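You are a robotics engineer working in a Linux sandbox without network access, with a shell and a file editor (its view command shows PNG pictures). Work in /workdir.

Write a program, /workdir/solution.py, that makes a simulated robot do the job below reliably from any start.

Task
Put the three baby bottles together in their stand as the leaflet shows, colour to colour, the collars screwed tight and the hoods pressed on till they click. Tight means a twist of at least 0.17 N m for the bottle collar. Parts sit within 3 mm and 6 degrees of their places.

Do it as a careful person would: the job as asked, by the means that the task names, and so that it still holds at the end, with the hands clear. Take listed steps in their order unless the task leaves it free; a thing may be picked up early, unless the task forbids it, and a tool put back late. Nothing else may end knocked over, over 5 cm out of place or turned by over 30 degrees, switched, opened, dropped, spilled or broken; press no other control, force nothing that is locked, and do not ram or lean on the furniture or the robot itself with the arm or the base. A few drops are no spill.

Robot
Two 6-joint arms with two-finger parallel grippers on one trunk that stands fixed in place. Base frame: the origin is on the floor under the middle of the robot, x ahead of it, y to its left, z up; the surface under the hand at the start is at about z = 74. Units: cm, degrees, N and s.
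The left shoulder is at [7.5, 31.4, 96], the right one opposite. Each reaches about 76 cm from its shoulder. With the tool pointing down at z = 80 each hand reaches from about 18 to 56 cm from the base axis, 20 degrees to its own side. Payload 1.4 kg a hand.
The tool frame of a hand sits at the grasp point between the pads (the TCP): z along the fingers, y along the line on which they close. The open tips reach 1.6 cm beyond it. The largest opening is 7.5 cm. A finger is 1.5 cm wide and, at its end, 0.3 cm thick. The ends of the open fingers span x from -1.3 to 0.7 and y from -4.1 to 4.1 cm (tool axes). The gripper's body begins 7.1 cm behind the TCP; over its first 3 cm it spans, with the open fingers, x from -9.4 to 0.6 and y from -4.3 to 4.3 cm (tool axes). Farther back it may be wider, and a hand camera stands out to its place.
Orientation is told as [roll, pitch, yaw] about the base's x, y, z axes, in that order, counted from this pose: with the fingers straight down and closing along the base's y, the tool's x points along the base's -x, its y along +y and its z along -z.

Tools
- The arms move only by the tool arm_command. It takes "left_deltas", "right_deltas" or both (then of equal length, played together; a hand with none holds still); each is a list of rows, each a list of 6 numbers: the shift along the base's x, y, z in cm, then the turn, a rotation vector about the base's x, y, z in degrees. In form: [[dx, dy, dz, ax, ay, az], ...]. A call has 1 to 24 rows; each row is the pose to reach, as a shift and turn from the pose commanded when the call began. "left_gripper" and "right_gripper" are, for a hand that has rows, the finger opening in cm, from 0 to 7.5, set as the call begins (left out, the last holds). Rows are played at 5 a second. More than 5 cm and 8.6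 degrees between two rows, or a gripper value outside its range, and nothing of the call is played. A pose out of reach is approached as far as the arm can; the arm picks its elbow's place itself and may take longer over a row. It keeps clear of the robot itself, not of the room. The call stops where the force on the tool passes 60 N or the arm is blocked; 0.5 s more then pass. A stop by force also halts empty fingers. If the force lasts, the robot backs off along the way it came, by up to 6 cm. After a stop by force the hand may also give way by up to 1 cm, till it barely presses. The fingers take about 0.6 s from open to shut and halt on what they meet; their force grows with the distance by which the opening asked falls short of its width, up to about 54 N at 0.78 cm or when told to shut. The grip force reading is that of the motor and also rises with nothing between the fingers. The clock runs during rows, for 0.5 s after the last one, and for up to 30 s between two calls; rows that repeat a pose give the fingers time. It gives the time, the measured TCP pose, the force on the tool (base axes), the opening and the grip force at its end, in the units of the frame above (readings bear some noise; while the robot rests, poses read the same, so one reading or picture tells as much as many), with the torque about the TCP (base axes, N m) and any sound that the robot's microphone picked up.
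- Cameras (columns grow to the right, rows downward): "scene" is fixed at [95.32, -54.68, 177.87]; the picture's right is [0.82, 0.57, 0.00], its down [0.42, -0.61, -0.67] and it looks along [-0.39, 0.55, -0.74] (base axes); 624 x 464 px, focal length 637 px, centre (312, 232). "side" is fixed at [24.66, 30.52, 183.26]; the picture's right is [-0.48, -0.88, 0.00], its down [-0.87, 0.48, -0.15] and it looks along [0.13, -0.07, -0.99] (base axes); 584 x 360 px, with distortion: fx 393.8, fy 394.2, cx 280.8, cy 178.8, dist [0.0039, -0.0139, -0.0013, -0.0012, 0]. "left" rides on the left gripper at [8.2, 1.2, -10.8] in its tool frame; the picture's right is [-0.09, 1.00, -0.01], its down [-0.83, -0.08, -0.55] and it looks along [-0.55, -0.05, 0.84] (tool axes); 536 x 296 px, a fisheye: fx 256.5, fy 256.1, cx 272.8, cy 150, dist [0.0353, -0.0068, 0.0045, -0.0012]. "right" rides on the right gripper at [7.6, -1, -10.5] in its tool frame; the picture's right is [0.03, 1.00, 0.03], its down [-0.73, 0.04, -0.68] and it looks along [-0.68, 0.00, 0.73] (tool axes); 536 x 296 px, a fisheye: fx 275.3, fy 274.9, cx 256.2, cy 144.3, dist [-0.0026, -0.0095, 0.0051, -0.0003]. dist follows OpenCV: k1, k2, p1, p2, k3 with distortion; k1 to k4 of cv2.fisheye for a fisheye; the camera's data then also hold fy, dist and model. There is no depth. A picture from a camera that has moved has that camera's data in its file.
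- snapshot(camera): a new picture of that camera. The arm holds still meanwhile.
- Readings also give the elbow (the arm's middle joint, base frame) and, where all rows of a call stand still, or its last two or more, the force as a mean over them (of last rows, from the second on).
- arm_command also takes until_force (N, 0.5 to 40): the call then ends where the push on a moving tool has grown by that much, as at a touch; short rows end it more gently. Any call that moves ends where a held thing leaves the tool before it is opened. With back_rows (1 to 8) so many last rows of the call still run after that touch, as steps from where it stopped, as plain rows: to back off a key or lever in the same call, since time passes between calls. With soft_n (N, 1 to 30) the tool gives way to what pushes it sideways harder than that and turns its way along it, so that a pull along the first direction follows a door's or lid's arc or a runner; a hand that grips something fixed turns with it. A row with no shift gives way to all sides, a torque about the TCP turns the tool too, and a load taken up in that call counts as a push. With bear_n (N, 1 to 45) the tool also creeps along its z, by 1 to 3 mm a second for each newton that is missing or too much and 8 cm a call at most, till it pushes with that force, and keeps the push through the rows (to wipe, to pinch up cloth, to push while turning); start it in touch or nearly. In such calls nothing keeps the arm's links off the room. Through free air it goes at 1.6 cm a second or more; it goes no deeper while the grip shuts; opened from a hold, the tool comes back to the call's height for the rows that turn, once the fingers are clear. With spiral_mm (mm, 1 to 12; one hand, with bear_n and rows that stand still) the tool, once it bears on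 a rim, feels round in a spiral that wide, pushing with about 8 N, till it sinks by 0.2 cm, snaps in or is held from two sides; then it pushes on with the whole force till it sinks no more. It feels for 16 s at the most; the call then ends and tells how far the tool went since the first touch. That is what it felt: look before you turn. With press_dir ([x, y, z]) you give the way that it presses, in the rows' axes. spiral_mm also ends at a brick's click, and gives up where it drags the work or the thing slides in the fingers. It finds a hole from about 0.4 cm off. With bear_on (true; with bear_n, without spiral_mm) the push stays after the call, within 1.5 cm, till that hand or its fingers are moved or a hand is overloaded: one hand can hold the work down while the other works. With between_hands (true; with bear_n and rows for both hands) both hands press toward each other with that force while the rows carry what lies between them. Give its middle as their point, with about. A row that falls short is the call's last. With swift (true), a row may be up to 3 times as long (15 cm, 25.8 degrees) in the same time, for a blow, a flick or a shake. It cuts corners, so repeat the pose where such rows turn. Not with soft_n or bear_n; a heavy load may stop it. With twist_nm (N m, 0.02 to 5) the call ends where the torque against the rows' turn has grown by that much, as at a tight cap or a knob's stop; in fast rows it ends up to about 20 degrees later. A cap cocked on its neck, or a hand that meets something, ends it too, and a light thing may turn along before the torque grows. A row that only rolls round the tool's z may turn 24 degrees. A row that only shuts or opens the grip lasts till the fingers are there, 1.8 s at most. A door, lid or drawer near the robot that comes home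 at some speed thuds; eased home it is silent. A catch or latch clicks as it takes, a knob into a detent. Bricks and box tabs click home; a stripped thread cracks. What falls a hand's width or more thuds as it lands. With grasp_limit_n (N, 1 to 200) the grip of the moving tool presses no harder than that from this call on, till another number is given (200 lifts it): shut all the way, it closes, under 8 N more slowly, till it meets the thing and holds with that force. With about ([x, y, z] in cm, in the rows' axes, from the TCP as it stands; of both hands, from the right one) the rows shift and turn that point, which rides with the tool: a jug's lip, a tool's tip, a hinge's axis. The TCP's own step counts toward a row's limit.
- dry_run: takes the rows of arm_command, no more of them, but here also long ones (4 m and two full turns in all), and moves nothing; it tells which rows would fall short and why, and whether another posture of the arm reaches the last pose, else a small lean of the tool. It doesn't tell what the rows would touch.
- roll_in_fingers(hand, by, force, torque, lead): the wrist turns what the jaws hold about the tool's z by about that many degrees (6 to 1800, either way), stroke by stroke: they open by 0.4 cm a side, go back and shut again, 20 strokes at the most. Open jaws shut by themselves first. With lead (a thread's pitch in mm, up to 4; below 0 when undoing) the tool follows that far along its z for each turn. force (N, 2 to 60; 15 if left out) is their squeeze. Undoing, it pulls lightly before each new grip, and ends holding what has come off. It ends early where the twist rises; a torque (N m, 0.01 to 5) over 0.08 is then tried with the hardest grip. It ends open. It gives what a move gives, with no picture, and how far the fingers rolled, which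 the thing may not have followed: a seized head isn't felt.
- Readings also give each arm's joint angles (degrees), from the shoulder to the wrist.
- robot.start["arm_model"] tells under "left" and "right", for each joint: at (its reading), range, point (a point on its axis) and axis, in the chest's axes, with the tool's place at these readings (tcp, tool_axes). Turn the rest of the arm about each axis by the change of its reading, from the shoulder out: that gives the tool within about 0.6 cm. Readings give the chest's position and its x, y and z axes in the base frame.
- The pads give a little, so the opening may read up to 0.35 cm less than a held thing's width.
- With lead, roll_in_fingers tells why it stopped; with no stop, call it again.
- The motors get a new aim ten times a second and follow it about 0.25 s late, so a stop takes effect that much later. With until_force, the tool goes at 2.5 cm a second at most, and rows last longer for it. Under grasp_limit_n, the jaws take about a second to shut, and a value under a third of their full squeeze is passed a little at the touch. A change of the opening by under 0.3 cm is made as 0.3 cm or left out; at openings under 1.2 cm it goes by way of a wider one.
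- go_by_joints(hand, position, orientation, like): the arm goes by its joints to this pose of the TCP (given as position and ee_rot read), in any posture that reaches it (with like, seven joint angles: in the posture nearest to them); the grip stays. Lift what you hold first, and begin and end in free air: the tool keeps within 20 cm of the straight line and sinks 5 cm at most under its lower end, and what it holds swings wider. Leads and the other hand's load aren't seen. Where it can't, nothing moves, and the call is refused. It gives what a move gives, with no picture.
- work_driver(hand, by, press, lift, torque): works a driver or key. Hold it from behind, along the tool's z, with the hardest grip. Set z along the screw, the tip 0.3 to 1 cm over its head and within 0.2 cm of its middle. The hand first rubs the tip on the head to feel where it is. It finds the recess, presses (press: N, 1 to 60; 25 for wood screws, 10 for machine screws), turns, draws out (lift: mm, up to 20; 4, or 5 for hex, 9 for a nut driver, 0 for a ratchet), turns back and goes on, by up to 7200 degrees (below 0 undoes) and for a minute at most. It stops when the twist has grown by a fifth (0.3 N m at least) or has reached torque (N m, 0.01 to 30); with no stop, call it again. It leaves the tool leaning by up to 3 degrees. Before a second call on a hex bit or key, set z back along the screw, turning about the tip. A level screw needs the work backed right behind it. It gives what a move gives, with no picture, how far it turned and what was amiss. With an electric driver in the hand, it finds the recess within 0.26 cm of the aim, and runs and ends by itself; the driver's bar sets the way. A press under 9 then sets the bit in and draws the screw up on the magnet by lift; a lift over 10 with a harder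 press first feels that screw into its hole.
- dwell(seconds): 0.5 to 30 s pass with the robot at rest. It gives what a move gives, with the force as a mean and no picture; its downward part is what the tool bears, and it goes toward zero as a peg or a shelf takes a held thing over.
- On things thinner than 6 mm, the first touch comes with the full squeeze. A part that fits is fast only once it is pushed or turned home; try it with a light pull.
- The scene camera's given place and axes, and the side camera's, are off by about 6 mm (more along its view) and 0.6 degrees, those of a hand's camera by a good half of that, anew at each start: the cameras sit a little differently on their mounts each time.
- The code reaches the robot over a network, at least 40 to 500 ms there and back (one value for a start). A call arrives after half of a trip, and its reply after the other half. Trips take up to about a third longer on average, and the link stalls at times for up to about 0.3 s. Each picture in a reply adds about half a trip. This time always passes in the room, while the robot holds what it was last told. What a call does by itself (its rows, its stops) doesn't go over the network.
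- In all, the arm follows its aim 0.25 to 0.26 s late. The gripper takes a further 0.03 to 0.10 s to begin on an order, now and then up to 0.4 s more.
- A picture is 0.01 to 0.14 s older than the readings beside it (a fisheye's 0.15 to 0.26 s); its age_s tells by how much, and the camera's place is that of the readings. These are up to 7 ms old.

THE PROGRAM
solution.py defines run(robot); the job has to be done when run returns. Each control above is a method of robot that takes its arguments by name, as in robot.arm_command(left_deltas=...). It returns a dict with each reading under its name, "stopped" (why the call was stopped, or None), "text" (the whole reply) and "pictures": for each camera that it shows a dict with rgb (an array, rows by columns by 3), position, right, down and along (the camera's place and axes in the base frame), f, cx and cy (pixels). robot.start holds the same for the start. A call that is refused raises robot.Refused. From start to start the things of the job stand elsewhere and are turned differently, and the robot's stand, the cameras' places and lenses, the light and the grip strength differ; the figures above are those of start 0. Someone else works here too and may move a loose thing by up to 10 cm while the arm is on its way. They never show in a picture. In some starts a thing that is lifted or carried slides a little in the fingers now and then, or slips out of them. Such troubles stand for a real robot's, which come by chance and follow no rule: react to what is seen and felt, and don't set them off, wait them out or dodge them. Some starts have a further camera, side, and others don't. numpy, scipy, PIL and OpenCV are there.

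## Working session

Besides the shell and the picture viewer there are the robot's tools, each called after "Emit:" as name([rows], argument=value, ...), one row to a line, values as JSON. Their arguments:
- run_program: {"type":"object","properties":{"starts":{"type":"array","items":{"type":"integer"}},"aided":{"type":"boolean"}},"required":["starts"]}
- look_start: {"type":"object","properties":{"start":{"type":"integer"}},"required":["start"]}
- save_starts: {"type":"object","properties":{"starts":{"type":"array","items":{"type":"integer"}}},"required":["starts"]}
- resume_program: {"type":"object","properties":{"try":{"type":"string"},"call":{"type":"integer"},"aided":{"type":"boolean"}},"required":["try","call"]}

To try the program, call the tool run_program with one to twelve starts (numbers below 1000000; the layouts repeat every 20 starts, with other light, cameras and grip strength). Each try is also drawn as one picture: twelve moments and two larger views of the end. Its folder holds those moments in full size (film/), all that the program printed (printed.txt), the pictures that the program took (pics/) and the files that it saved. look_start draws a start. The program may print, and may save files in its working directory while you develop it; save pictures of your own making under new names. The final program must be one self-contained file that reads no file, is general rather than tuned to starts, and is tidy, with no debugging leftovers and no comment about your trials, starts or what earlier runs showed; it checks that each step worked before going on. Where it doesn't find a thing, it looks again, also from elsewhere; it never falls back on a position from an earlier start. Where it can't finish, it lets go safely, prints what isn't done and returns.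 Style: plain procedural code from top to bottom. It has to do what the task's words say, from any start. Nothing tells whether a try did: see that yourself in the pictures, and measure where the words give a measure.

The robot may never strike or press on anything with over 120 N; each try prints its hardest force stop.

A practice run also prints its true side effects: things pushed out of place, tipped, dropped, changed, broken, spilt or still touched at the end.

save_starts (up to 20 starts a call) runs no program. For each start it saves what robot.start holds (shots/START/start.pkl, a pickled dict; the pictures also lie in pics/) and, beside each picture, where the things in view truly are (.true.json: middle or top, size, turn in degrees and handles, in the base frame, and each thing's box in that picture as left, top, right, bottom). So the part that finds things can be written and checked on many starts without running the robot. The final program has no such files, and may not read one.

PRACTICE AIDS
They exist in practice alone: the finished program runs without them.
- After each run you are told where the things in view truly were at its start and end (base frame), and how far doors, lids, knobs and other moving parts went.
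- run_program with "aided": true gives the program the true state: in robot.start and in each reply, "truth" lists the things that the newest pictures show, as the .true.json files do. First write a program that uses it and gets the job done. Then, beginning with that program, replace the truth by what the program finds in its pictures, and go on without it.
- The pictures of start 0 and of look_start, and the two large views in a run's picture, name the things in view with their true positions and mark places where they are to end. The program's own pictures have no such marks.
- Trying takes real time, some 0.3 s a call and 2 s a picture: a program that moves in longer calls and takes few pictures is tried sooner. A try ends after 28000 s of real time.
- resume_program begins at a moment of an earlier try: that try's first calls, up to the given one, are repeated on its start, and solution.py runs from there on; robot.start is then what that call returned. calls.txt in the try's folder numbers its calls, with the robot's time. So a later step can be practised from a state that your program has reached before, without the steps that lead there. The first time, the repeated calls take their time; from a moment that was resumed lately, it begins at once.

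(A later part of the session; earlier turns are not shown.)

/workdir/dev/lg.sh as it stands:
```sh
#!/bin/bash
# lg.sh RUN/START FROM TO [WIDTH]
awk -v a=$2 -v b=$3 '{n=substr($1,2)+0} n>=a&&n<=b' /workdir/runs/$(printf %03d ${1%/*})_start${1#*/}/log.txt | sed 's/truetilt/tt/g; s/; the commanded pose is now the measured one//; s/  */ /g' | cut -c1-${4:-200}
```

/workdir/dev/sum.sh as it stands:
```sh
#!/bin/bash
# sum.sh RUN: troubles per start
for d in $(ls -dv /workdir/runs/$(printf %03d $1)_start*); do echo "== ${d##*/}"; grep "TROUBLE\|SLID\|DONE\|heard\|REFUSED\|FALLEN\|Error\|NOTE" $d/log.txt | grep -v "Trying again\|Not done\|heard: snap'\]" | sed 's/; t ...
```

```bash
cd /workdir && cat src/e_find.py; cat dev/hooks.py; ls runs 2>/dev/null | tail -5; ls
```

```text
# ================================================================ searching pictures

def colour_at(shot, points):
    """The number in COLOURS of the colour along each row of points in the camera's frame, or -1."""
    _, a, b = np.median(sample(shot["lab"], project(shot, points)), axis=1).T
    return np.select([(a < -7) & (b > -8) & (b < -1.6 * a), (b > 17) & (np.abs(a) < 0.6 * b),
                      (a > 8) & (b < 1.1 * a)], range(3), -1)


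def likeness(shot, points, tangents):
    """How well each row of edge points in the camera's frame lies along the picture's edges."""
    pixels = project(shot, points)
    tx, ty = np.moveaxis(unit(project(shot, points + 0.01 * tangents) - pixels), -1, 0)
    grain, shown = sample(shot["grain"], pixels), in_view(shot, points)
    along = grain[..., 0] * (ty * ty - tx * tx) - grain[..., 1] * 2 * tx * ty
    return (along * shown).sum(1) / np.maximum(shown.sum(1), 0.85 * shown.shape[1])


def sightings(shot, kind):
    """Where a picture seems to show upright things of a kind: the score, colour and ray of each.

    A round thing looks the same all round a circle about the camera's foot, so the search goes circle by circle.
    """
    if kind in shot:
        return shot[kind]
    place, axes = camera_pose(shot)
    radius, height = PAINT[kind]
    paint = [[radius * np.cos(angle), radius * np.sin(angle), height] for angle in np.linspace(-1, 1, 5)]
    found, spacing = [], (place[2] - REST.get(kind, 0)) / 170
    for away in np.arange(0.5, 300 if kind == "vent" else 230) * spacing:
        eye = np.array([away, 0, 170 * spacing])
        spins = Rotation.from_rotvec(np.linspace(0, 2 * np.pi, int(6 + 6 * away / spacing))[:, None] * UP).as_matrix()
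        spots, spins = (place - eye @ spins)[:, :2], spins @ axes
        spins = spins[in_view(shot, (height * UP - eye) @ spins) & np.all((spots > WORK_AREA[0]) & (spots < WORK_AREA[1]), 1)]
        colours = colour_at(shot, (paint - eye) @ spins) if len(spins) and kind != "hole" else np.ones(len(spins), int)
        spins, colours = spins[colours >= 0], colours[colours >= 0]
        if len(spins):
            step = 4 * np.linalg.norm(eye) / shot["f"]
            points, tangents, _ = circle(HOLE_RADIUS, 0, step) if kind == "hole" else round_outline(kind, eye, step)
            above = points[:, 2] > -0.1
            scores = likeness(shot, (points[above] - eye) @ spins, tangents[above] @ spins)
            found += [(scores[k], COLOURS[colours[k]], -eye @ spins[k]) for k in np.flatnonzero(scores > LEAST_LIKENESS[kind])]
    shot[kind] = []
    for sighting in sorted(found, key=lambda each: -each[0]):
        if all(np.linalg.norm(sighting[2] - other[2]) > 3 for other in shot[kind]):
            shot[kind].append(sighting)
    return shot[kind]


def unclaimed(shots, kind, colour):
    """The sightings that no known part accounts for: their scores, their spots, and picture and ray of each."""
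    scores, spots, sources = [], np.zeros((0, 3)), []
    for shot in shots:
        place, axes = camera_pose(shot)
        known = [origin + thing_axes[:, 2] * PAINT[thing["kind"]][1] for thing, origin, thing_axes in in_sight(shot, THINGS)
                 if thing["kind"] in PAINT and (kind == "hole" or SHADE[thing["colour"]] == SHADE[colour])]
        for score, shade, ray in sightings(shot, kind):
            middle = unit(ray + axes[2] * PAINT[kind][1])
            if shade == SHADE[colour] and all(np.linalg.norm(np.cross(middle, other)) > 2.4 for other in known):
                spots = np.vstack([spots, place + axes @ ray * (REST.get(kind, 0) - place[2]) / (axes[2] @ ray)])
                scores.append(score)
                sources.append((shot, ray))
    return np.array(scores), spots, sources


def aim_at(shot, thing, ray):
    """Learn from a thing having been sighted along a ray, unless that is too far from what is known."""
    rows, slopes = sensitivity(shot, thing)
    cov = slopes @ BELIEF["cov"][np.ix_(rows, rows)] @ slopes.T
    across = np.c_[np.linalg.svd(ray[None])[2][1:], np.zeros((2, 3))]
    miss = -across[:, :3] @ seen_from(shot, thing)[0]
    pull = np.linalg.solve(across @ cov @ across.T + 0.3 ** 2 * np.eye(2), miss)
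    if miss @ pull < 14:
        absorb(rows, slopes, cov @ across.T @ pull, across.T @ across / 0.3 ** 2)


def copy_estimate():
    return copy.deepcopy([BELIEF, *ARM.values(), *THINGS])


def restore_estimate(saved):
    for state, values in zip([BELIEF, *ARM.values(), *THINGS], copy.deepcopy(saved)):
        state.update(values)


def locate(thing, shots):
    """Try a part at the spots where most sightings agree, and put it where most pictures bear it out."""
    scores, spots, sources = unclaimed(shots, thing["kind"], thing["colour"])
    near = np.linalg.norm(spots[:, None] - spots, axis=2) < 3
    weights = (scores - LEAST_LIKENESS[thing["kind"]]) ** 2
    support = near @ weights + weights
    before = copy_estimate()
    most, chosen = 1, before
    for _ in range(12):
        if not support.any() or most > 4:
            break
        best = support.argmax()
        support[near[best]] = 0
        put_thing(thing, spots[best], np.eye(3), [4, 4, 0.1 if thing["kind"] == "vent" else 0.01, 0.002, 0.002, 0])
        for k in sorted(np.flatnonzero(scores > scores[best] - 0.15), key=lambda k: np.linalg.norm(spots[k] - spots[best])):
            aim_at(sources[k][0], thing, sources[k][1])
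        aimed, votes = copy_estimate(), sum(VOTE[observe(shot, thing)] for shot in shots)
        if votes > most:
            most, chosen = votes, aimed
        restore_estimate(before)
    restore_estimate(chosen)


def locate_stand(stand, shots):
    """Put the stand where three holes are sighted in a row."""
    scores, spots, _ = unclaimed(shots, "hole", "tan")
    rows = []
    for first, last in itertools.combinations(spots[scores > 0.65], 2):
        if abs(np.linalg.norm(last - first) - 2 * HOLE_PITCH) < 1.2:
            support = [(np.linalg.norm(spots - hole, axis=1) < 1.2) @ (scores - LEAST_LIKENESS["hole"]) ** 2
                       for hole in (first, (first + last) / 2, last)]
            rows.append((np.prod(support), *(first + last)[:2] / 2, np.arctan2(*(last - first)[1::-1])))
    if rows and max(rows)[0] > 0.001:
        _, x, y, yaw = max(rows)
        put_thing(stand, [x, y, 0], about(2, yaw), [0.6, 0.6, 0.01, 0.002, 0.002, 0.04])


def read_marks(stand, shots):
    """Tell each hole's colour by how much redder than the wood the marks beside it are."""
    marks = np.array([[0, side * y, z] for side in (-1, 1) for y, z in ((3.6, STAND_SIZE[2]), (STAND_SIZE[1], 1.8))])
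    places = np.array([-HOLE_PITCH, 0, HOLE_PITCH])
    redness, count = np.zeros(3), np.zeros(3)
    for shot in shots:
        origin, axes = seen_from(shot, stand)
        eye = -origin @ axes
        facing = marks[(marks[:, 2] > 3) | (eye[1] / marks[:, 1] > 2)]
        mark, wood = ((facing + (places[:, None, None] + aside) * [1, 0, 0]) @ axes.T + origin for aside in (0, 3.3))
        shown = in_view(shot, mark) & in_view(shot, wood)
        change = sample(shot["lab"], project(shot, mark)) - sample(shot["lab"], project(shot, wood))
        redness += (change[..., 1] * shown).sum(1)
        count += shown.sum(1)
    stand["holes"] = dict(zip(COLOURS, places[np.argsort(redness / np.maximum(count, 1))]))
    stand["shown"] = count.min() > 0


def review(shots):
    """Fit all things to pictures that were taken before. Gives, per thing, how many more bear it out than deny it."""
    votes = np.zeros(len(THINGS))
    for shot in shots:
        arm = ARM[shot["hand"]]
        shot.pop(("jacobian", None), None)
        look(shot["hand"], shot)
        votes += [VOTE[thing["seen"]] for thing in THINGS]
        arm["cal"][DRIFT] = 0
        forget(arm["index"][DRIFT], CALIBRATION_SD[DRIFT])
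    return votes


def find_lost(shots):
    """Search these pictures for all things whose place isn't known."""
    lost = lost_things()
    for thing in lost:
        (locate_stand if thing["kind"] == "stand" else locate)(thing, shots)
    for thing, votes in zip(THINGS, review(shots)):
        if votes <= 0 and among(thing, lost):
            thing["shown"] = False
    if the_stand()["shown"] and among(the_stand(), lost):
        read_marks(the_stand(), shots)
    vents = np.array([thing["at"] for thing in THINGS if thing["kind"] == "vent" and thing["shown"]])
    if len(vents) == 3 and "rack" not in BOXES:
        along = np.linalg.svd(vents - vents.mean(0))[2][0]
        BOXES["rack"] = (vents.mean(0) * [1, 1, 0], about(2, np.arctan2(along[1], along[0])), RACK_SIZE * [-1, -1, 0], RACK_SIZE)


def grip_axes(thing):
    """In the tool frame: the way across a held part between the pads, the jaws' line, and the part's axis."""
    return about(1, grip_pitch(thing))


def find_in_hand(shot, thing):
    """Search for how a held part has slid and turned between the pads. False if it isn't there.

    The camera hardly sees a shift along its view, so a slide along the part's own axis is taken as the likelier one.
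    """
    hand = thing["holder"]
    grid = np.array(list(itertools.product(np.arange(-10, 11) / 10, [0], np.arange(-20, 21) / 13)))
    shifts, slides = grid @ grip_axes(thing).T, []
    for angle in np.radians(np.arange(-27, 28, 1.5)):
        spin = about(1, angle)
        turned = {**thing, "at": PAD + spin @ (thing["at"] - PAD), "axes": spin @ thing["axes"]}
        points, tangents, _, _ = visible_edges(shot, turned, *seen_from(shot, turned), [])
        if len(points) > 14:
            some = slice(None, None, 1 + len(points) // 80)
            scores = likeness(shot, points[some] + (shifts @ camera_pose(shot, hand)[1])[:, None], tangents[some])
            unlikely = np.abs(grid) @ [2.5, 0, 0.6] + 2 * abs(angle)
            scores -= 0.08 * unlikely + 0.06 * (unlikely > 0)
            slides.append((scores.max(), angle, scores.argmax()))
    score, angle, best = max(slides, default=(0, 0, 0))
    if score < LEAST_LIKENESS[thing["kind"]] - 0.05:
        return False
    if angle or grid[best].any():
        for each in held_by(hand):
            each.update(at=PAD + about(1, angle) @ (each["at"] - PAD) + shifts[best], axes=about(1, angle) @ each["axes"])
        size = np.linalg.norm(grid[best]) + abs(angle)
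        loosen(held_by(hand), PAD, [0.2 * size, 0.03, 0.08, 0.01, 0.015 + 0.2 * abs(angle), 0.01], grip_axes(thing))
        thing["seen"] = observe(shot, thing)
    return True
# ---------------- dev hooks
import pickle, time, os, traceback, copy, builtins
np.set_printoptions(precision=2,suppress=True,linewidth=200)
KIND={'bottle collar':'collar','bottle hood':'hood','latex teat':'teat','vent tube':'vent','vented baby bottle':'bottle','bottle stand':'stand'}
MID={'collar':1.05,'hood':2.42,'teat':1.9,'vent':-3.6,'bottle':6.1,'stand':1.7}
DEV=dict(n=0,tape=[],depth=0,truth=None,t0=time.time())
def log(*a):
    with open('log.txt','a') as f: builtins.print('[%d %.0f]'%(DEV['n'],LINK['now']['t'] if 'now' in LINK else 0)+' '*DEV['depth'],*a,file=f)
def extra(S):
    return [l for l in S['text'].split('\n') if not any(l.startswith(k) for k in ('t:','left_','right_','chest','left joints','right joints'))]
def slim(r):
    r=dict(r); r['pictures']={c:{k:v for k,v in p.items() if k!='rgb'} for c,p in (r.get('pictures') or {}).items()}; return r
class Tap:
    def __init__(s,r): s._r=r; s.start=r.start; s.Refused=r.Refused; DEV['truth']=r.start.get('truth') or DEV['truth']; DEV.setdefault('z0',([t['foot_top_z'][0] for t in r.start.get('truth') or [] if t['name']=='bottle stand']+[74])[0]); DEV['tape'].append(('start',{},slim(r.start),DEV['n']))
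    def __getattr__(s,name):
        def f(**k):
            try: r=getattr(s._r,name)(**k)
            except s.Refused as e: log('   !! REFUSED',name,e); DEV['tape'].append((name,k,None,DEV['n'])); raise
            DEV['n']+=1
            DEV['tape'].append((name,k,slim(r),DEV['n']))
            if r.get('truth'): DEV['truth']=r['truth']
            if name!='snapshot' and (r.get('stopped') or extra(r)): log('   !!',name,extra(r))
            return r
        return f
def save(): pickle.dump(DEV['tape'],open('tape.pkl','wb'))
def checkpoint():
    os.makedirs('ck',exist_ok=True); DEV['done']=set(DONE); pickle.dump((ARM,THINGS,BELIEF,BOXES,STACKS,{k:slim(v) if k=='now' else v for k,v in LINK.items() if k!='robot'},{k:v for k,v in DEV.items() if k not in('tape','t0')}),open('ck/%d.pkl'%DEV['n'],'wb'))
def restore(blob,robot):
    A,Th,B,X,S,L,D=pickle.loads(blob); ARM.update(A); THINGS.extend(Th); BELIEF.update(B); BOXES.update(X); STACKS.update(S); LINK.update(L); DEV.update(D); DEV['depth']=0; DONE.update(D.get('done',()))
    for t in THINGS:
        if 'squash' not in t: s=t.get('gripped') and t['kind'] in SOFT; t.update(squash=.87 if s else 1,softness=.05 if s else 1e-4)
    for t in THINGS: t.setdefault('grasp_yaws',[]); t.setdefault('seat_yaws',[]); t.setdefault('spots',[]); t.setdefault('width',0)
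    LINK.setdefault('surveys',1); LINK['robot']=Tap(robot); LINK['now']=robot.start if 't' in robot.start else LINK['now']
def tv(th):
    L=[t for t in DEV['truth'] or [] if KIND.get(t['name'])==th['kind']]
    if not L: return None
    a,A=world_pose(th); m=a+A[:,2]*MID[th['kind']]+DEV['z0']*UP; t=min(L,key=lambda t:np.linalg.norm(np.array(t['centre'])-m)); return t,m-t['centre']
def short(th): return th['colour'][0]+th['kind'][:3]
def tr(th):
    a,A=world_pose(th); x=tv(th); s='%s at %s tilt %.1f'%(short(th),a,np.degrees(np.arccos(min(1,A[2,2]))))
    if x: s+=' err %s truetilt %d'%(x[1],x[0]['tilt'])
    if th['holder']: s+=' inhand %s %.1f'%(th['at'],np.degrees(grip_pitch(th)))
    return s
def state(h):
    p,R=hand_pose(h); n=LINK['now']
    return '%s tcp %s F %s M %s w %.2f g %.1f'%(h,p,n[h+'_force'],n[h+'_moment'],n[h+'_gripper_width'],n[h+'_grip_force'])
def overlay(shot,tag='',sc=2,write=True):
    im=cv2.resize(shot['rgb'][...,::-1],None,fx=sc,fy=sc,interpolation=cv2.INTER_CUBIC); S=in_sight(shot,THINGS)
    for th,o,a in S:
        if unit(o+2*a[:,2])[2]<.3: continue
        for u in project(shot,visible_edges(shot,th,o,a,S)[0]): cv2.circle(im,tuple(np.round((u+.5)*sc-.5).astype(int)),1,{True:(0,0,255),False:(255,0,255),None:(255,255,0)}[th.get('seen')],-1)
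    if write:
        os.makedirs('ov',exist_ok=True); cv2.imwrite('ov/%04d_%s%s.jpg'%(DEV['n'],shot['hand'],tag),im,[cv2.IMWRITE_JPEG_QUALITY,90])
    return im
def fmt(x):
    if isinstance(x,dict): return short(x) if 'colour' in x else '{}'
    if isinstance(x,float): return '%.2f'%x
    if isinstance(x,np.ndarray): return str(x) if x.ndim==1 else 'R'
    if isinstance(x,(tuple,list)): return '('+' '.join(map(fmt,x))+')'
    return str(x)
def trace(nm,after=None,ck=False):
    if nm not in globals(): return
    fn=globals()[nm]
    def f(*a,**k):
        if ck and not DEV.get('replay'): checkpoint(); save()
        log(nm,*map(fmt,a),'real %.0f cpu %.0f'%(time.time()-DEV['t0'],time.process_time()) if ck else ''); DEV['depth']+=1
        try:
            r=fn(*a,**k)
            if after: log('->',after(r,*a))
            return r
        except Trouble as e:
            if not getattr(e,'logged',0): e.logged=1; log('TROUBLE',e,*[tr(x) for x in a if isinstance(x,dict) and 'index' in x])
            raise
        finally: DEV['depth']-=1
    globals()[nm]=f
_look=look
def look(hand,shot=None):
    s=_look(hand,shot)
    if DEV.get('overlay'): overlay(s)
    if any(t['shown'] for t in THINGS): log('look',hand[0],' '.join('%s:%s%.0f'%(short(t),{True:'',False:'X',None:'?'}[t['seen']],100*t['match']) for t in THINGS if t['seen'] is not None or t['match']),*['| '+tr(t) for t in held_by(hand)[:1]])
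    return s
trace('fit_part',ck=True)
for nm in ('pick','put_down'): trace(nm,lambda r,h,t,*a:tr(t))
trace('take_hold',lambda r,h,t,*a:tr(t)+' '+state(h))
for nm in ('lower','screw_down','tighten','press_home'): trace(nm,lambda r,t,c,*a:tr(t)+' seat %s '%seat(c,t['kind'])+state('left')+' || '+' '.join('%s%s'%(short(x),tv(x)[1]) for x in STACKS[c] if tv(x)))
trace('check_seated',lambda r,t,c,*a:tr(t))
trace('twist',lambda r,*a:str(r)+state('left')+state('right'))
trace('meeting_place',lambda r,*a:fmt(r))
trace('survey')
trace('find_lost',lambda r,*a:' '.join('%s:%s'%(short(t),'%.1f'%np.linalg.norm(tv(t)[1]) if t['shown'] and tv(t) else '-' if t['shown'] else 'LOST') for t in THINGS))
_fih=find_in_hand
def find_in_hand(shot,thing):
    a,p,m=thing['at'].copy(),grip_pitch(thing),thing['match']; r=_fih(shot,thing)
    log('SLID' if not r or np.abs(thing['at']-a).max()>.12 or abs(grip_pitch(thing)-p)>.03 else 'refit',r,'%.2f->%.2f'%(m,thing['match']),thing['at']-a,'%.1f'%np.degrees(grip_pitch(thing)-p),tr(thing)); return r
_settle=settle
def settle(hand,point,axes,within,lever=PAD,movable=1):
    def e(): p,R=hand_pose(hand); return p+R@lever-point-axes@lever
    e0,n=e(),DEV['n']; _settle(hand,point,axes,within,lever,movable)
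    if DEV['n']>n: log('settle',within,DEV['n']-n,e0,e())
033_start79
034_start68
034_start69
034_start71
034_start74
dev
pics
runs
shots
solution.py
src
start0
tmp
```

```bash
cd /workdir && export OMP_NUM_THREADS=1; cp -r src tmp/src_34; bash dev/sum.sh 034 200 14; bash dev/lg.sh 034/74 320 380 230
```

```text
== 028_start12
[129 170]       !! arm_command ['heard: crack']
[149 190]       !! arm_command ['heard: crack']
[157 202]   SLID False 0.64->0.64 [0. 0. 0.] 0.0 yven at [46.25 20.22 14.52] tilt 0.9 err [-1.29 -0.39  0.22] tt 0 inhand [0.43 0.   1.9 ] 24.2
[157 202]   TROUBLE the yellow vent has slipped out yven at [46.29 20.28 13.3 ] tilt 0.0 err [-1.31 -0.32 -1.  ] tt 0
[167 213]    SLID True 0.00->0.81 [ 0.09  0.03 -0.37] -4.7 yven at [46.13 20.22 13.29] tilt 4.3 err [-1.   -0.31  0.3 ] tt 0 inhand [0.21 0.03 1.64] 5.6
[186 232]       !! arm_command ['heard: crack']
[202 250]   SLID True 0.54->0.55 [ 0.01 -0.02 -0.12] -11.1 pven at [40.71 13.71 13.67] tilt 11.1 err [-0.67 -0.69  0.44] tt 1 inhand [ 0.23 -0.03  1.86] 1.9
[214 263]   SLID True 0.59->0.89 [ 0.25 -0.02 -0.26] -0.4 ttea at [30.01 -8.38  4.23] tilt 0.5 err [-1.4  -0.17  0.13] tt 0 inhand [0.3  0.01 2.34] 9.4
[251 299]   SLID True 0.60->0.91 [ 0.27  0.06 -0.22] 0.0 ttea at [50.54  1.01  3.87] tilt 2.4 err [-1.39 -0.42  0.07] tt 1 inhand [0.51 0.02 2.48] 19.5
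[283 332]   SLID True 0.75->0.86 [ 0.17 -0.   -0.18] 2.3 ttea at [40.62 13.98 16.07] tilt 3.3 err [-1.49 -0.18  0.16] tt 1 inhand [0.67 0.02 1.71] 25.9
[296 341]      !! arm_command ['heard: thud']
[305 350]   TROUBLE the tan teat does not sit in its place ttea at [40.67 13.75 13.47] tilt 0.0 err [-7.03 -6.85  0.27] tt 0
[314 359]    SLID False 0.39->0.39 [0. 0. 0.] 0.0 ttea at [40.65 13.76 13.39] tilt 0.1 err [-7.05 -6.84  0.19] tt 0 inhand [0.15 0.   2.45] 10.1
[314 359]    TROUBLE the tan teat is not in the jaws ttea at [0.15 0.   2.45] tilt 169.9 err [-48.78  -9.3   -0.52] tt 111
== 028_start13
[244 296]   SLID True 0.16->0.96 [ 0.19 -0.    0.3 ] -1.5 ttea at [43.02 -1.42  3.8 ] tilt 0.8 err [-0.8  -0.01  0.1 ] tt 1 inhand [0.36 0.01 2.57] 8.6
[270 324]   SLID True 0.50->0.96 [ 0.2   0.02 -0.08] 1.7 ttea at [56.85 -1.72  3.49] tilt 2.5 err [-0.77 -0.06 -0.01] tt 1 inhand [0.81 0.01 2.21] 31.6
[420 518]   TROUBLE the green bottle does not go down gbot at [45.53 29.63  3.26] tilt 1.2 err [-0.7  -0.17 -0.04] tt 1 inhand [ 4.01 -0.06 12.14] 19.6
[682 875]   TROUBLE the pink bottle does not sit in its place pbot at [48.64 13.02  0.78] tilt 0.0 err [-0.56 -0.08 -0.02] tt 0
[760 971]   TROUBLE the green hood is not where it was ghoo at [ 32.06 -20.01   0.  ] tilt 0.1 err [1.16 5.39 0.02] tt 0
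[901 1160]   SLID True 0.85->0.91 [ 0.03 -0.01  0.09] 2.9 phoo at [48.3  13.18 18.38] tilt 3.4 err [-0.58 -0.2  -0.  ] tt 0 inhand [ 0.32 -0.01  3.1 ] 12.7
[919 1181] DONE real 1696
== 028_start15
[253 287]    SLID True 0.58->0.56 [0.   0.01 0.12] 3.9 ttea at [ 33.02 -15.54  -0.28] tilt 6.5 err [ 0.93 -0.13 -0.29] tt 0 inhand [-0.13 -0.    2.17] 24.1
[299 342]   SLID True 0.69->0.85 [ 0.11 -0.03 -0.12] 0.6 ttea at [48.98  9.98 16.6 ] tilt 1.2 err [0.69 0.32 0.4 ] tt 1 inhand [ 0.51 -0.    2.18] 15.0
[708 892]   SLID True 0.53->0.96 [ 0.09  0.   -0.28] -0.4 ghoo at [47.12 26.73 18.01] tilt 0.9 err [0.55 0.24 0.03] tt 1 inhand [ 0.39 -0.02  2.83] 10.7
[790 977] DONE real 1424
== 028_start16
[246 356]   SLID True 0.72->0.78 [ 0.08  0.02 -0.14] -0.7 yven at [47.85 57.07 19.25] tilt 0.6 err [-0.42  0.19  0.05] tt 1 inhand [0.75 0.01 1.96] 24.9
[270 386]   SLID True 0.73->0.79 [ 0.1   0.01 -0.14] -0.6 pven at [47.27 63.42 19.49] tilt 0.7 err [-0.39  0.14 -0.01] tt 1 inhand [0.6  0.01 1.76] 28.4
[301 425]   SLID True 0.87->0.95 [ 0.04 -0.01  0.02] 2.7 ttea at [49.   31.41 16.53] tilt 3.0 err [-0.    0.33 -0.07] tt 0 inhand [0.   0.   2.13] 12.4
[322 451]   SLID True 0.74->0.82 [ 0.18  0.02 -0.11] 5.4 ttea at [46.11 23.76 16.52] tilt 5.2 err [-0.03  0.21 -0.09] tt 0 inhand [0.18 0.03 2.26] 15.3
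[890 1257] DONE real 1779
== 028_start17
[801 1267] NOTE unfinished real 1257
== 028_start18
[175 245]   SLID True 0.74->0.81 [-0.03  0.01 -0.11] 3.1 yven at [42.59 27.01 22.49] tilt 3.6 err [-0.63  0.45  0.19] tt 0 inhand [0.78 0.03 1.91] 41.2
[226 304]   SLID True 0.71->0.91 [ 0.13  0.03 -0.08] 1.1 ttea at [41.49 35.2  16.44] tilt 1.5 err [-0.06  0.29 -0.06] tt 0 inhand [0.05 0.02 2.26] 12.0
[253 341]   SLID True 0.16->0.68 [-0.07 -0.    0.43] 0.1 ttea at [43.1  27.18 15.68] tilt 0.5 err [ 0.21  0.37 -0.12] tt 1 inhand [-0.06  0.01  2.55] 9.8
[385 529]  SLID False 0.84->0.84 [0. 0. 0.] 0.0 gcol at [41.67 35.   15.52] tilt 1.2 err [0.09 0.38 0.07] tt 1 inhand [0.71 0.03 1.93] 30.1
[385 529]  TROUBLE the green collar has slipped out
[395 545]    TROUBLE the jaws did not shut on the green bottle gbot at [42.05 35.14  0.91] tilt 0.9 err [-0.14  0.56 -0.09] tt 8
[437 609]   TROUBLE the green bottle is not where it was gbot at [41.96 35.28  0.74] tilt 0.8 err [-1.12  1.2  -0.46] tt 20
[479 673]   TROUBLE the green bottle is not where it was gbot at [41.95 35.29  0.74] tilt 0.8 err [-1.23  1.2  -0.56] tt 21
[521 737]   TROUBLE the green bottle is not where it was gbot at [41.95 35.29  0.74] tilt 0.8 err [-1.33  1.31 -0.56] tt 22
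[563 801]   TROUBLE the green bottle is not where it was gbot at [41.95 35.29  0.74] tilt 0.8 err [-1.43  1.31 -0.66] tt 23
[605 864]   TROUBLE the green bottle is not where it was gbot at [41.95 35.29  0.74] tilt 0.8 err [-1.43  1.41 -0.66] tt 24
[606 867] NOTE unfinished real 1132
== 028_start19
[801 1195] NOTE unfinished real 1149
== 028_start22
[801 1119] NOTE unfinished real 1115
== 028_start26
[123 188]   TROUBLE the pink bottle does not go down pbot at [42.58 14.52  2.06] tilt 0.5 err [ 0.29 -0.23 -0.04] tt 0 inhand [1.14 0.09 8.54] 10.4
[136 200]   TROUBLE the pink bottle does not go down pbot at [42.49 14.46  2.09] tilt 0.1 err [ 0.2  -0.24 -0.11] tt 0 inhand [1.18 0.05 8.53] 10.7
[172 239]   SLID True 0.75->0.79 [ 0.07  0.01 -0.13] -1.6 gven at [54.04 52.37 19.11] tilt 1.2 err [ 0.21 -0.41  0.01] tt 0 inhand [0.83 0.   1.84] 28.6
[292 383]   SLID True 0.55->0.75 [ 0.2   0.   -0.15] 4.6 ttea at [47.75 20.93 15.84] tilt 5.6 err [ 0.23 -0.21  0.13] tt 1 inhand [ 0.78 -0.01  2.08] 27.0
[300 391]   SLID True 0.56->0.72 [ 0.01 -0.01  0.04] 2.7 ttea at [48.02 21.   14.57] tilt 2.3 err [ 0.3  -0.31  0.06] tt 3 inhand [ 0.81 -0.02  2.13] 31.1
[330 438]   TROUBLE the tan teat is not where it was ttea at [30.92  4.05  0.  ] tilt 0.0 err [-1.08 -6.95  0.  ] tt 0
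[558 778]   SLID True 0.58->0.74 [ 0.16 -0.01 -0.17] 0.4 ycol at [47.84 21.05 13.87] tilt 0.8 err [ 0.03 -0.24  0.12] tt 1 inhand [0.47 0.   1.87] 10.1
[575 798]  TROUBLE the yellow collar does not go over the neck
[597 822]  TROUBLE the yellow collar does not go over the neck
[616 845]  TROUBLE the yellow collar does not go over the neck
[644 876]  TROUBLE the yellow collar does not go over the neck
[666 901]  TROUBLE the yellow collar does not go over the neck
[682 921]  TROUBLE the yellow collar does not go over the neck
[702 944]  TROUBLE the yellow collar does not go over the neck
== 028_start28
[110 188]    TROUBLE the left arm fell short of a pose ybot at [24.05 33.45 -0.  ] tilt 0.1 err [-0.34 -0.16 -0.  ] tt 0
[155 256]    TROUBLE the left arm fell short of a pose ybot at [23.99 33.45 -0.  ] tilt 0.1 err [-0.41 -0.16 -0.  ] tt 0
[200 325]    TROUBLE the left arm fell short of a pose ybot at [23.97 33.43 -0.  ] tilt 0.1 err [-0.42 -0.17 -0.  ] tt 0
[245 394]    TROUBLE the left arm fell short of a pose ybot at [23.96 33.43 -0.  ] tilt 0.1 err [-0.42 -0.17 -0.  ] tt 0
[479 690]   SLID True 0.58->0.84 [ 0.31  0.   -0.24] 2.8 ttea at [48.11 22.47 15.76] tilt 4.1 err [-0.25 -0.45 -0.14] tt 1 inhand [0.06 0.01 2.37] 13.1
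[795 1157]   TROUBLE the yellow bottle does not go down ybot at [48.94 22.14  2.21] tilt 0.5 err [-0.3  -0.44  0.01] tt 0 inhand [ 0.59 -0.02 12.6 ] 3.4
[796 1157] SLID True 0.82->0.88 [-0.06  0.01 -0.11] -5.4 ycol at [48.84 22.19 13.2 ] tilt 3.1 err [-0.41 -0.39  0.14] tt 0 inhand [-0.03  0.01  1.64] 0.8
[798 1162]   SLID True 0.38->0.90 [0.81 0.04 0.09] 3.9 ybot at [48.49 23.07  4.04] tilt 4.4 err [-0.27 -0.48  0.12] tt 5 inhand [ 0.44 -0.04 12.57] 2.4
[963 1396]   TROUBLE the pink bottle does not sit in its place pbot at [48.17 13.78  0.78] tilt 0.0 err [-0.53 -0.62 -0.02] tt 0
[1163 1671] DONE real 2255awk: fatal: cannot open file `/workdir/runs/028_start74/log.txt' for reading: No such file or directory
```

```bash
cd /workdir && cat dev/fake.py; cat dev/calls.py; cat dev/tru.py; cat dev/ins.py
```

```text
# kinematic stand-in: checks planning offline on a saved start (no pictures)
import sys,os,pickle,json,numpy as np
os.makedirs('/workdir/tmp/fake',exist_ok=True)
def go(s):
    os.chdir('/workdir'); ns={'__name__':'sol'}; exec(compile(open('solution.py').read(),'/workdir/solution.py','exec'),ns); Rot=ns['Rotation']
    S=pickle.load(open(f'shots/{s}/start.pkl','rb')); T=[]
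    import glob
    L=[json.load(open(f))['things'] for f in glob.glob(f'shots/{s}/pics/*.true.json')]; T=[t for t in max(L,key=lambda l:sum(t['name'] in ns['KIND'] for t in l))]
    for l in L: T+=[t for t in l if not any(t.get('centre')==u.get('centre') for u in T)]
    S['truth']=T; os.chdir('tmp/fake')
    if os.path.exists('log.txt'): os.remove('log.txt')
    now={k:v for k,v in S.items() if k not in('pictures','truth')}; now['text']='t:'; now['stopped']=None
    class R:
        start=S; Refused=type('Refused',(Exception,),{})
        def arm_command(s,**k):
            now.pop('heard',None)
            for h in ('left','right'):
                if h+'_deltas' in k:
                    rows=np.array(k[h+'_deltas']); assert len(rows)<=24; A=np.vstack([np.zeros(6),rows]); Rs=Rot.from_rotvec(A[:,3:],degrees=True)
                    assert np.linalg.norm(np.diff(A[:,:3],axis=0),axis=1).max()<5 and np.degrees((Rs[1:]*Rs[:-1].inv()).magnitude()).max()<8.6
                    now[h+'_position']=list(np.array(now[h+'_position'])+rows[-1,:3]); now[h+'_ee_rot']=list((Rs[-1]*Rot.from_euler('xyz',now[h+'_ee_rot'],degrees=True)).as_euler('xyz',degrees=True)); now['t']+=len(rows)*.2+.7
                    if h+'_gripper' in k:
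                        g=k[h+'_gripper']
                        if g==0:
                            p=ns['hand_pose'](h)[0]; th=min([t for t in ns['THINGS'] if t['kind']!='stand'],key=lambda t:np.linalg.norm(ns['world_pose'](t)[0]+[0,0,ns['GRIP'][t['kind']][0]+1.6]-p)); g=ns['GRIP'][th['kind']][1]
                        now[h+'_gripper_width']=g
            now['left_moment']=[0,0,.6]
            if abs(now['left_gripper_width']-2)<.01 and ns['hand_pose']('left')[0][2]<18.5: now['heard']='snap'
            return dict(now)
        def dwell(s,**k): return dict(now)
    def _look(h,shot=None):
        for t in ns['THINGS']:
            t['seen']=True; t['match']=1
            if t['kind']=='stand': ns['BOXES']['stand']=(t['at'],t['axes'],ns['STAND_SIZE']*[-1,-1,0],ns['STAND_SIZE'])
    def find_all():
        if ns['the_stand']()['shown']: return
        ns['survey']()
        for t in T:
            k=ns['KIND'].get(t['name'])
            if k:
                th=[x for x in ns['THINGS'] if x['kind']==k and not x['shown']][0]
                ns['put_thing'](th,np.r_[t['centre'][:2],10.05 if k=='vent' else 0],ns['about'](2,np.radians(t['yaw'])) if k=='stand' else np.eye(3),[.1]*6); th['holes']=dict(zip(ns['COLOURS'],(-8.5,0,8.5)))
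        ns['find_lost']([]); _look('left')
    ns['find_all']=find_all; ns['settle']=lambda h,p,R,*a:ns['go'](h,p,R)
    ns['look']=_look; ns['take_shot']=lambda h:None; ns['observe_fingers']=lambda s:None; ns['DEAD_BAND']=ns['DEAD_BAND']*0; ns['checkpoint']=ns['save']=lambda:None
    bd=ns['bearing_down']; ns['bearing_down']=lambda h,q,f: bd(h,q,f) if now['left_gripper_width']==2 else q
    ns['run'](R()); os.rename('log.txt',f'log{s}.txt'); L=open(f'log{s}.txt').read().split('\n')
    print(s,' '.join('%s%s:%.0f'%(l.split()[3][0].upper(),l.split()[4],np.degrees(float(l.split()[6]))) for l in L if ' pick ' in l)); print('   ',[l[:90] for l in L if 'TROUBLE' in l][:3],L[-2] if 'DONE' in L[-2] or 'unfin' in L[-2] else '\n'.join(L[-9:]))
for s in sys.argv[1:]: go(int(s))
import sys; sys.path.insert(0,'/workdir/dev')
from replay import *
np.set_printoptions(precision=2,suppress=True,linewidth=200)
for name,k,r,n in tape(sys.argv[1]):
    if int(sys.argv[2])<=n<=int(sys.argv[3]):
        if name=='snapshot' or not r: print(n,name,k); continue
        h=sys.argv[4] if len(sys.argv)>4 else 'right' if 'right_deltas' in k or k.get('hand')=='right' else 'left'
        print(n,'%.1f'%r['t'],name[:3],h[0],' '.join('%s=%s'%(a[:8],'%dx%s'%(len(v),np.array(v[-1])) if 'deltas' in a else v) for a,v in k.items() if a not in('position','orientation','like','hand')),'| p',r[h+'_position'],'F',r[h+'_force'],'M',r[h+'_moment'],'w',r[h+'_gripper_width'],'g',r[h+'_grip_force'],r.get('heard') or '',(r['stopped'] or '')[:60])
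# tru.py RUN/S FROM TO name:index... : true centres per call
import sys; sys.path.insert(0,'/workdir/dev')
from replay import *
T=tape(sys.argv[1]); X={}
for name,k,r,n in T:
    if r and r.get('truth') and int(sys.argv[2])<=n<=int(sys.argv[3]) and 'left_position' in r:
        o=[]
        for a in sys.argv[4:]:
            L=[t for t in r['truth'] if t['name'].endswith(a) and 'centre' in t]
            if L: t=min(L,key=lambda t:np.linalg.norm(np.array(t['centre'])-r['left_position'])); o.append('%s %s t%d y%d'%(a,np.round(t['centre'],2).tolist(),t['tilt'],t['yaw']))
        print(n,name[:3],*o,'F',r['left_force'],'w',r['left_gripper_width'])
import sys,re; sys.path.insert(0,'/workdir/dev')
from replay import *
# ins.py RUN kind: per insertion, true height over seat and sideways offset from the part below at each call of the last approach
N={'col':('bottle collar','latex teat',12.67),'tea':('latex teat','vent tube',15.07),'hoo':('bottle hood','bottle collar',15.37),'bot':('vented baby bottle',None,6.88)}[sys.argv[2]]
for d in sorted(glob.glob(W+'runs/%03d_*'%int(sys.argv[1]))):
    L=open(d+'/log.txt').read().split('\n'); T={t[3]:t for t in tape(os.path.basename(d)) if t[2]}; z0=[t for t in T[0][2]['truth'] if t['name']=='bottle stand'][0]['foot_top_z'][0]; print(d[-2:],end=': ')
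    for l in L:
        m=re.match(r'\[(\d+) \d+\] +-> .%s .* seat \[(.*?)\]'%sys.argv[2],l)
        if m and float(l.split(' w ')[1].split()[0])<5:
            n=int(m[1]); seat=np.array(m[2].split(),float); o=[]
            if any(re.match(r'\[%d \d+\] +tighten'%n,x) for x in L): continue
            for k in (n-1,n,n+1,n+4):
                g=lambda nm:min([np.array(t['centre']) for t in T[k][2]['truth'] if t['name']==nm] or [np.zeros(3)],key=lambda c:np.linalg.norm(c[:2]-seat[:2]))
                a,b=g(N[0]),g(N[1]); o.append('%.1f(%.0f,%.0f)'%(a[2]-z0-N[2],*(10*(a-b)[:2])))
            print(' '.join(o),end=' | ')
    print()
```

```bash
cd /workdir && export OMP_NUM_THREADS=1; bash dev/lg.sh 34/74 325 372 210
```

```text
[326 459] look l gcol:98 ycol:95 pcol:99 ghoo:100 yhoo:100 phoo:100 ttea:83 ttea:83 ttea:99 gbot:81 ybot:76 pbot:74 pven:92 tsta:90 | ttea at [45.97 12.54 15.83] tilt 1.0 err [ 1.2 -0.59 -0.07] tt 0 inhand [0.2
[327 461] settle 0.25 1 [-0.13 0.23 -0.34] [-0. 0.06 -0.09]
[329 462] look l gcol:95 ycol:99 pcol:99 ghoo:100 yhoo:100 phoo:100 ttea:75 ttea:76 ttea:99 gbot:82 ybot:78 pbot:68 tsta:93 | ttea at [46.14 12.27 14.71] tilt 0.2 err [ 1.13 -0.72 -0.09] tt 1 inhand [0.23 0. 2.
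[330 463] settle 0.08 1 [-0.06 0.01 0.01] [-0.01 0.03 -0. ]
[331 463] look l gcol:98 ycol:95 pcol:99 ghoo:100 yhoo:100 phoo:100 ttea:75 ttea:76 ttea:99 gbot:83 ybot:75 pbot:73 tsta:91 | ttea at [46.17 12.3 14.72] tilt 0.3 err [ 1.16 -0.7 -0.08] tt 1 inhand [0.25 0.01 2.
[334 468] settle 0.11 2 [ 0.11 -0.01 0.83] [0.08 0.01 0.69]
[334 468] -> ttea at [46.16 12.33 14.55] tilt 0.1 err [ 1.16 -0.67 -0.05] tt 1 inhand [0.25 0.01 2.47] 11.2 seat [46.11 12.31 13.17] left tcp [45.94 12.42 17.02] F [-8.9, 3.1, -2.6] M [0.01, -0.03, 0.0] w 2.16 
[335 470] check_seated ttea pink 
[337 471] look l gcol:95 ycol:97 pcol:95 ghoo:100 yhoo:100 phoo:100 ttea:80 ttea:73 ttea:92 gbot:76 ybot:76 pbot:78 tsta:94
[337 471] -> ttea at [45.94 12.36 13.17] tilt 0.0 err [ 0.84 -0.54 -0.03] tt 0
[337 471] fit_part collar green real 487 cpu 62
[337 471] pick left gcol -0.99 0.52 
[339 475] look l gcol:99 pcol:100 phoo:100
[340 477] settle 0.35 1 [-0.67 0.1 -0.08] [-0.28 -0.14 -0.07]
[340 477] take_hold left gcol -0.99 0.52 
[342 478] look l gcol:92 pcol:95 phoo:98
[344 481] look l gcol:98 pcol:94 phoo:97 | gcol at [ 39.01 -20.22 0.07] tilt 0.4 err [ 0.5 -0.31 0.02] tt 0 inhand [0.76 0.02 2.15] 29.4
[344 481] -> gcol at [ 39.01 -20.22 0.07] tilt 0.4 err [ 0.5 -0.31 0.02] tt 0 inhand [0.76 0.02 2.15] 29.4 left tcp [ 38.76 -19.88 2.31] F [1.3, -1.4, 0.2] M [0.0, 0.05, -0.01] w 4.47 g 53.2
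[346 483] look l gcol:100 pcol:99 phoo:100 | gcol at [ 38.97 -20.04 2.25] tilt 0.7 err [ 0.57 -0.35 -0. ] tt 1 inhand [0.75 0.02 2.16] 29.4
[346 483] -> gcol at [ 38.97 -20.04 2.25] tilt 0.7 err [ 0.57 -0.35 -0. ] tt 1 inhand [0.75 0.02 2.16] 29.4
[346 483] lower gcol green 
[348 488] look l gcol:99 ghoo:100 yhoo:100 ttea:89 ttea:89 | gcol at [59.58 23.12 17.49] tilt 1.1 err [ 1.09 -0.79 0.14] tt 1 inhand [0.76 0.02 2.14] 29.5
[349 490] settle 0.25 1 [ 0.08 0.74 -0.53] [ 0.05 0.11 -0.31]
[351 492] look l gcol:95 ghoo:100 yhoo:96 ttea:80 gbot:78 | gcol at [59.44 22.33 13.63] tilt 0.3 err [ 1.04 -0.77 0.18] tt 0 inhand [0.75 0.03 2.14] 29.7
[352 493] settle 0.08 1 [-0.12 -0.05 -0.32] [ 0.02 0.01 -0.15]
[353 493] look l gcol:94 ghoo:100 yhoo:100 ttea:83 ttea:85 gbot:80 | gcol at [59.6 22.41 13.8 ] tilt 0.2 err [ 1.1 -0.69 0.15] tt 0 inhand [0.77 0.03 2.14] 29.7
[355 496] settle 0.11 2 [ 0.19 -0. 0.99] [ 0.09 -0. 0.67]
[356 497] -> gcol at [59.98 22.24 13.13] tilt 1.3 err [ 1.06 -0.86 -0.02] tt 1 inhand [0.77 0.03 2.14] 29.7 seat [59.48 22.4 11.62] left tcp [59.54 22.28 15.36] F [1.5, -0.4, 4.1] M [0.0, 0.11, -0.06] w 4.47 g 
[359 503] TROUBLE the green collar does not go down
[359 503] NOTE Trying again: the green collar does not go down.
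[360 503] look l gcol:87 ycol:89 pcol:96 ghoo:97 yhoo:100 ttea:?51 ttea:90 ttea:90 | gcol at [59.76 22.11 18.41] tilt 0.2 err [ 1.06 -0.69 0.16] tt 0 inhand [0.77 0.03 2.13] 29.9
[360 503] fit_part collar green real 531 cpu 63
[360 503] lower gcol green 
[362 505] look l gcol:83 ghoo:100 yhoo:100 ttea:?49 ttea:94 | gcol at [59.25 22.55 17.45] tilt 0.9 err [ 1.06 -0.75 0.1 ] tt 1 inhand [0.78 0.02 2.12] 30.2
[362 505] check_seated ttea green 
[364 507] look l gcol:98 ghoo:100 ttea:?44 | gcol at [59.39 22.71 23.01] tilt 0.6 err [ 0.5 -0.59 0.56] tt 1 inhand [0.78 0.02 2.12] 30.1
[364 507] TROUBLE the left hand cannot reach a pose ttea at [59.45 22.46 13.17] tilt 0.0 err [ 2.35 -1.14 -0.53] tt 29
[364 507] NOTE Trying again: the left hand cannot reach a pose.
[365 507] look l gcol:99 ghoo:100 ttea:?51 | gcol at [59.39 22.72 23.01] tilt 0.5 err [ 0.5 -0.59 0.56] tt 1 inhand [0.78 0.02 2.11] 30.0
[365 507] fit_part collar green real 538 cpu 63
[365 507] lower gcol green 
[367 510] look l gcol:96 ghoo:95 yhoo:100 ttea:?54 ttea:83 ttea:96 | gcol at [59.58 21.99 18.01] tilt 0.4 err [ 1.09 -0.71 0.16] tt 1 inhand [0.78 0.02 2.11] 30.1
[367 510] check_seated ttea green 
[367 510] TROUBLE the left hand cannot reach a pose ttea at [59.42 22.52 13.17] tilt 0.0 err [ 2.32 -1.08 -0.53] tt 29
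[367 510] NOTE Trying again: the left hand cannot reach a pose.
[368 510] look l gcol:96 ghoo:96 yhoo:98 ttea:58 ttea:85 ttea:96 | gcol at [59.58 21.98 18. ] tilt 0.5 err [ 1.09 -0.71 0.15] tt 1 inhand [0.79 0.02 2.11] 30.1
[368 510] fit_part collar green real 541 cpu 63
[368 510] lower gcol green 
[370 514] look l gcol:98 ghoo:100 ttea:?41 ttea:93 | gcol at [59.38 22.72 17.47] tilt 0.7 err [ 0.99 -0.78 0.12] tt 1 inhand [0.79 0.02 2.11] 30.2
[370 514] check_seated ttea green 
[370 514] TROUBLE the left hand cannot reach a pose ttea at [59.45 22.48 13.17] tilt 0.0 err [ 2.35 -1.12 -0.53] tt 29
[370 514] NOTE Trying again: the left hand cannot reach a pose.
[371 514] look l gcol:98 ghoo:100 ttea:?44 ttea:97 | gcol at [59.37 22.72 17.48] tilt 0.8 err [ 0.98 -0.78 0.13] tt 1 inhand [0.8 0.02 2.1 ] 30.3
[371 514] fit_part collar green real 545 cpu 64
[371 514] lower gcol green 
```

```bash
cd /workdir && export OMP_NUM_THREADS=1; python3 dev/tru.py 34/74 338 362 collar teat bottle | cut -c1-200
```

```text
338 arm collar [38.4, -19.8, 75.8] t0 y-79 teat [45.1, 12.9, 89.9] t0 y-23 bottle [45.0, 12.9, 81.7] t0 y-29 F [-4.7, 6.4, 0.6] w 6.25
340 arm collar [38.4, -19.8, 75.8] t0 y-79 teat [45.1, 12.9, 89.9] t0 y-23 bottle [45.0, 12.9, 81.7] t0 y-29 F [0.0, -0.2, 0.4] w 6.25
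341 arm collar [38.4, -19.8, 75.8] t0 y-79 teat [45.1, 12.9, 89.9] t0 y-23 bottle [45.0, 12.9, 81.7] t0 y-29 F [-7.7, 10.8, 1.3] w 6.25
343 arm collar [38.5, -19.9, 75.9] t0 y-79 teat [45.1, 12.9, 89.9] t0 y-23 bottle [45.0, 12.9, 81.7] t0 y-29 F [1.3, -1.4, 0.2] w 4.47
345 arm collar [38.4, -19.7, 78.1] t1 y-79 teat [45.1, 12.9, 89.9] t0 y-23 bottle [45.0, 12.9, 81.7] t0 y-29 F [-1.3, 1.0, -2.6] w 4.47
347 arm collar [58.5, 23.9, 93.2] t1 y-30 teat [58.2, 23.2, 89.9] t0 y-55 bottle [58.3, 23.2, 81.7] t0 y-125 F [8.8, -0.6, 0.6] w 4.47
349 arm collar [58.5, 23.2, 93.5] t1 y-31 teat [58.2, 23.2, 89.9] t0 y-55 bottle [58.3, 23.2, 81.7] t0 y-125 F [3.5, -0.3, 1.0] w 4.47
350 arm collar [58.4, 23.1, 89.3] t0 y-30 teat [58.2, 23.2, 89.9] t0 y-55 bottle [58.3, 23.2, 81.7] t0 y-125 F [9.8, -0.9, 0.2] w 4.47
352 arm collar [58.5, 23.1, 89.5] t0 y-30 teat [58.2, 23.2, 89.9] t0 y-55 bottle [58.3, 23.2, 81.7] t0 y-125 F [5.6, -0.7, 0.3] w 4.47
354 arm collar [58.5, 23.1, 89.3] t0 y-30 teat [58.2, 23.2, 89.9] t0 y-55 bottle [58.3, 23.2, 81.7] t0 y-125 F [-1.3, -0.3, 1.0] w 4.47
355 arm collar [58.4, 23.1, 89.2] t0 y-30 teat [58.2, 23.2, 89.8] t0 y-55 bottle [58.3, 23.2, 81.7] t0 y-125 F [-4.4, -0.2, 0.9] w 4.47
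356 arm collar [58.9, 23.1, 89.0] t1 y-30 teat [58.7, 23.1, 89.5] t0 y-60 bottle [58.5, 23.2, 81.5] t0 y-126 F [1.5, -0.4, 4.1] w 4.47
357 arm collar [58.4, 22.8, 88.7] t1 y-54 teat [58.1, 23.0, 89.4] t0 y-83 bottle [58.3, 23.1, 81.4] t0 y-132 F [-11.3, -0.5, 4.7] w 4.47
358 arm collar [58.5, 22.8, 88.9] t1 y-54 teat [58.2, 23.0, 89.6] t0 y-83 bottle [58.3, 23.1, 81.5] t0 y-132 F [7.2, -0.4, 2.4] w 4.47
359 arm collar [58.7, 22.8, 94.1] t0 y-54 teat [58.5, 22.9, 94.5] t5 y-84 bottle [58.3, 23.1, 81.7] t0 y-132 F [-9.3, -0.1, -3.0] w 4.47
361 arm collar [58.2, 23.3, 93.2] t1 y-30 teat [58.3, 23.4, 93.2] t18 y-61 bottle [58.3, 23.1, 81.7] t0 y-132 F [7.2, -1.0, 0.8] w 4.47
```

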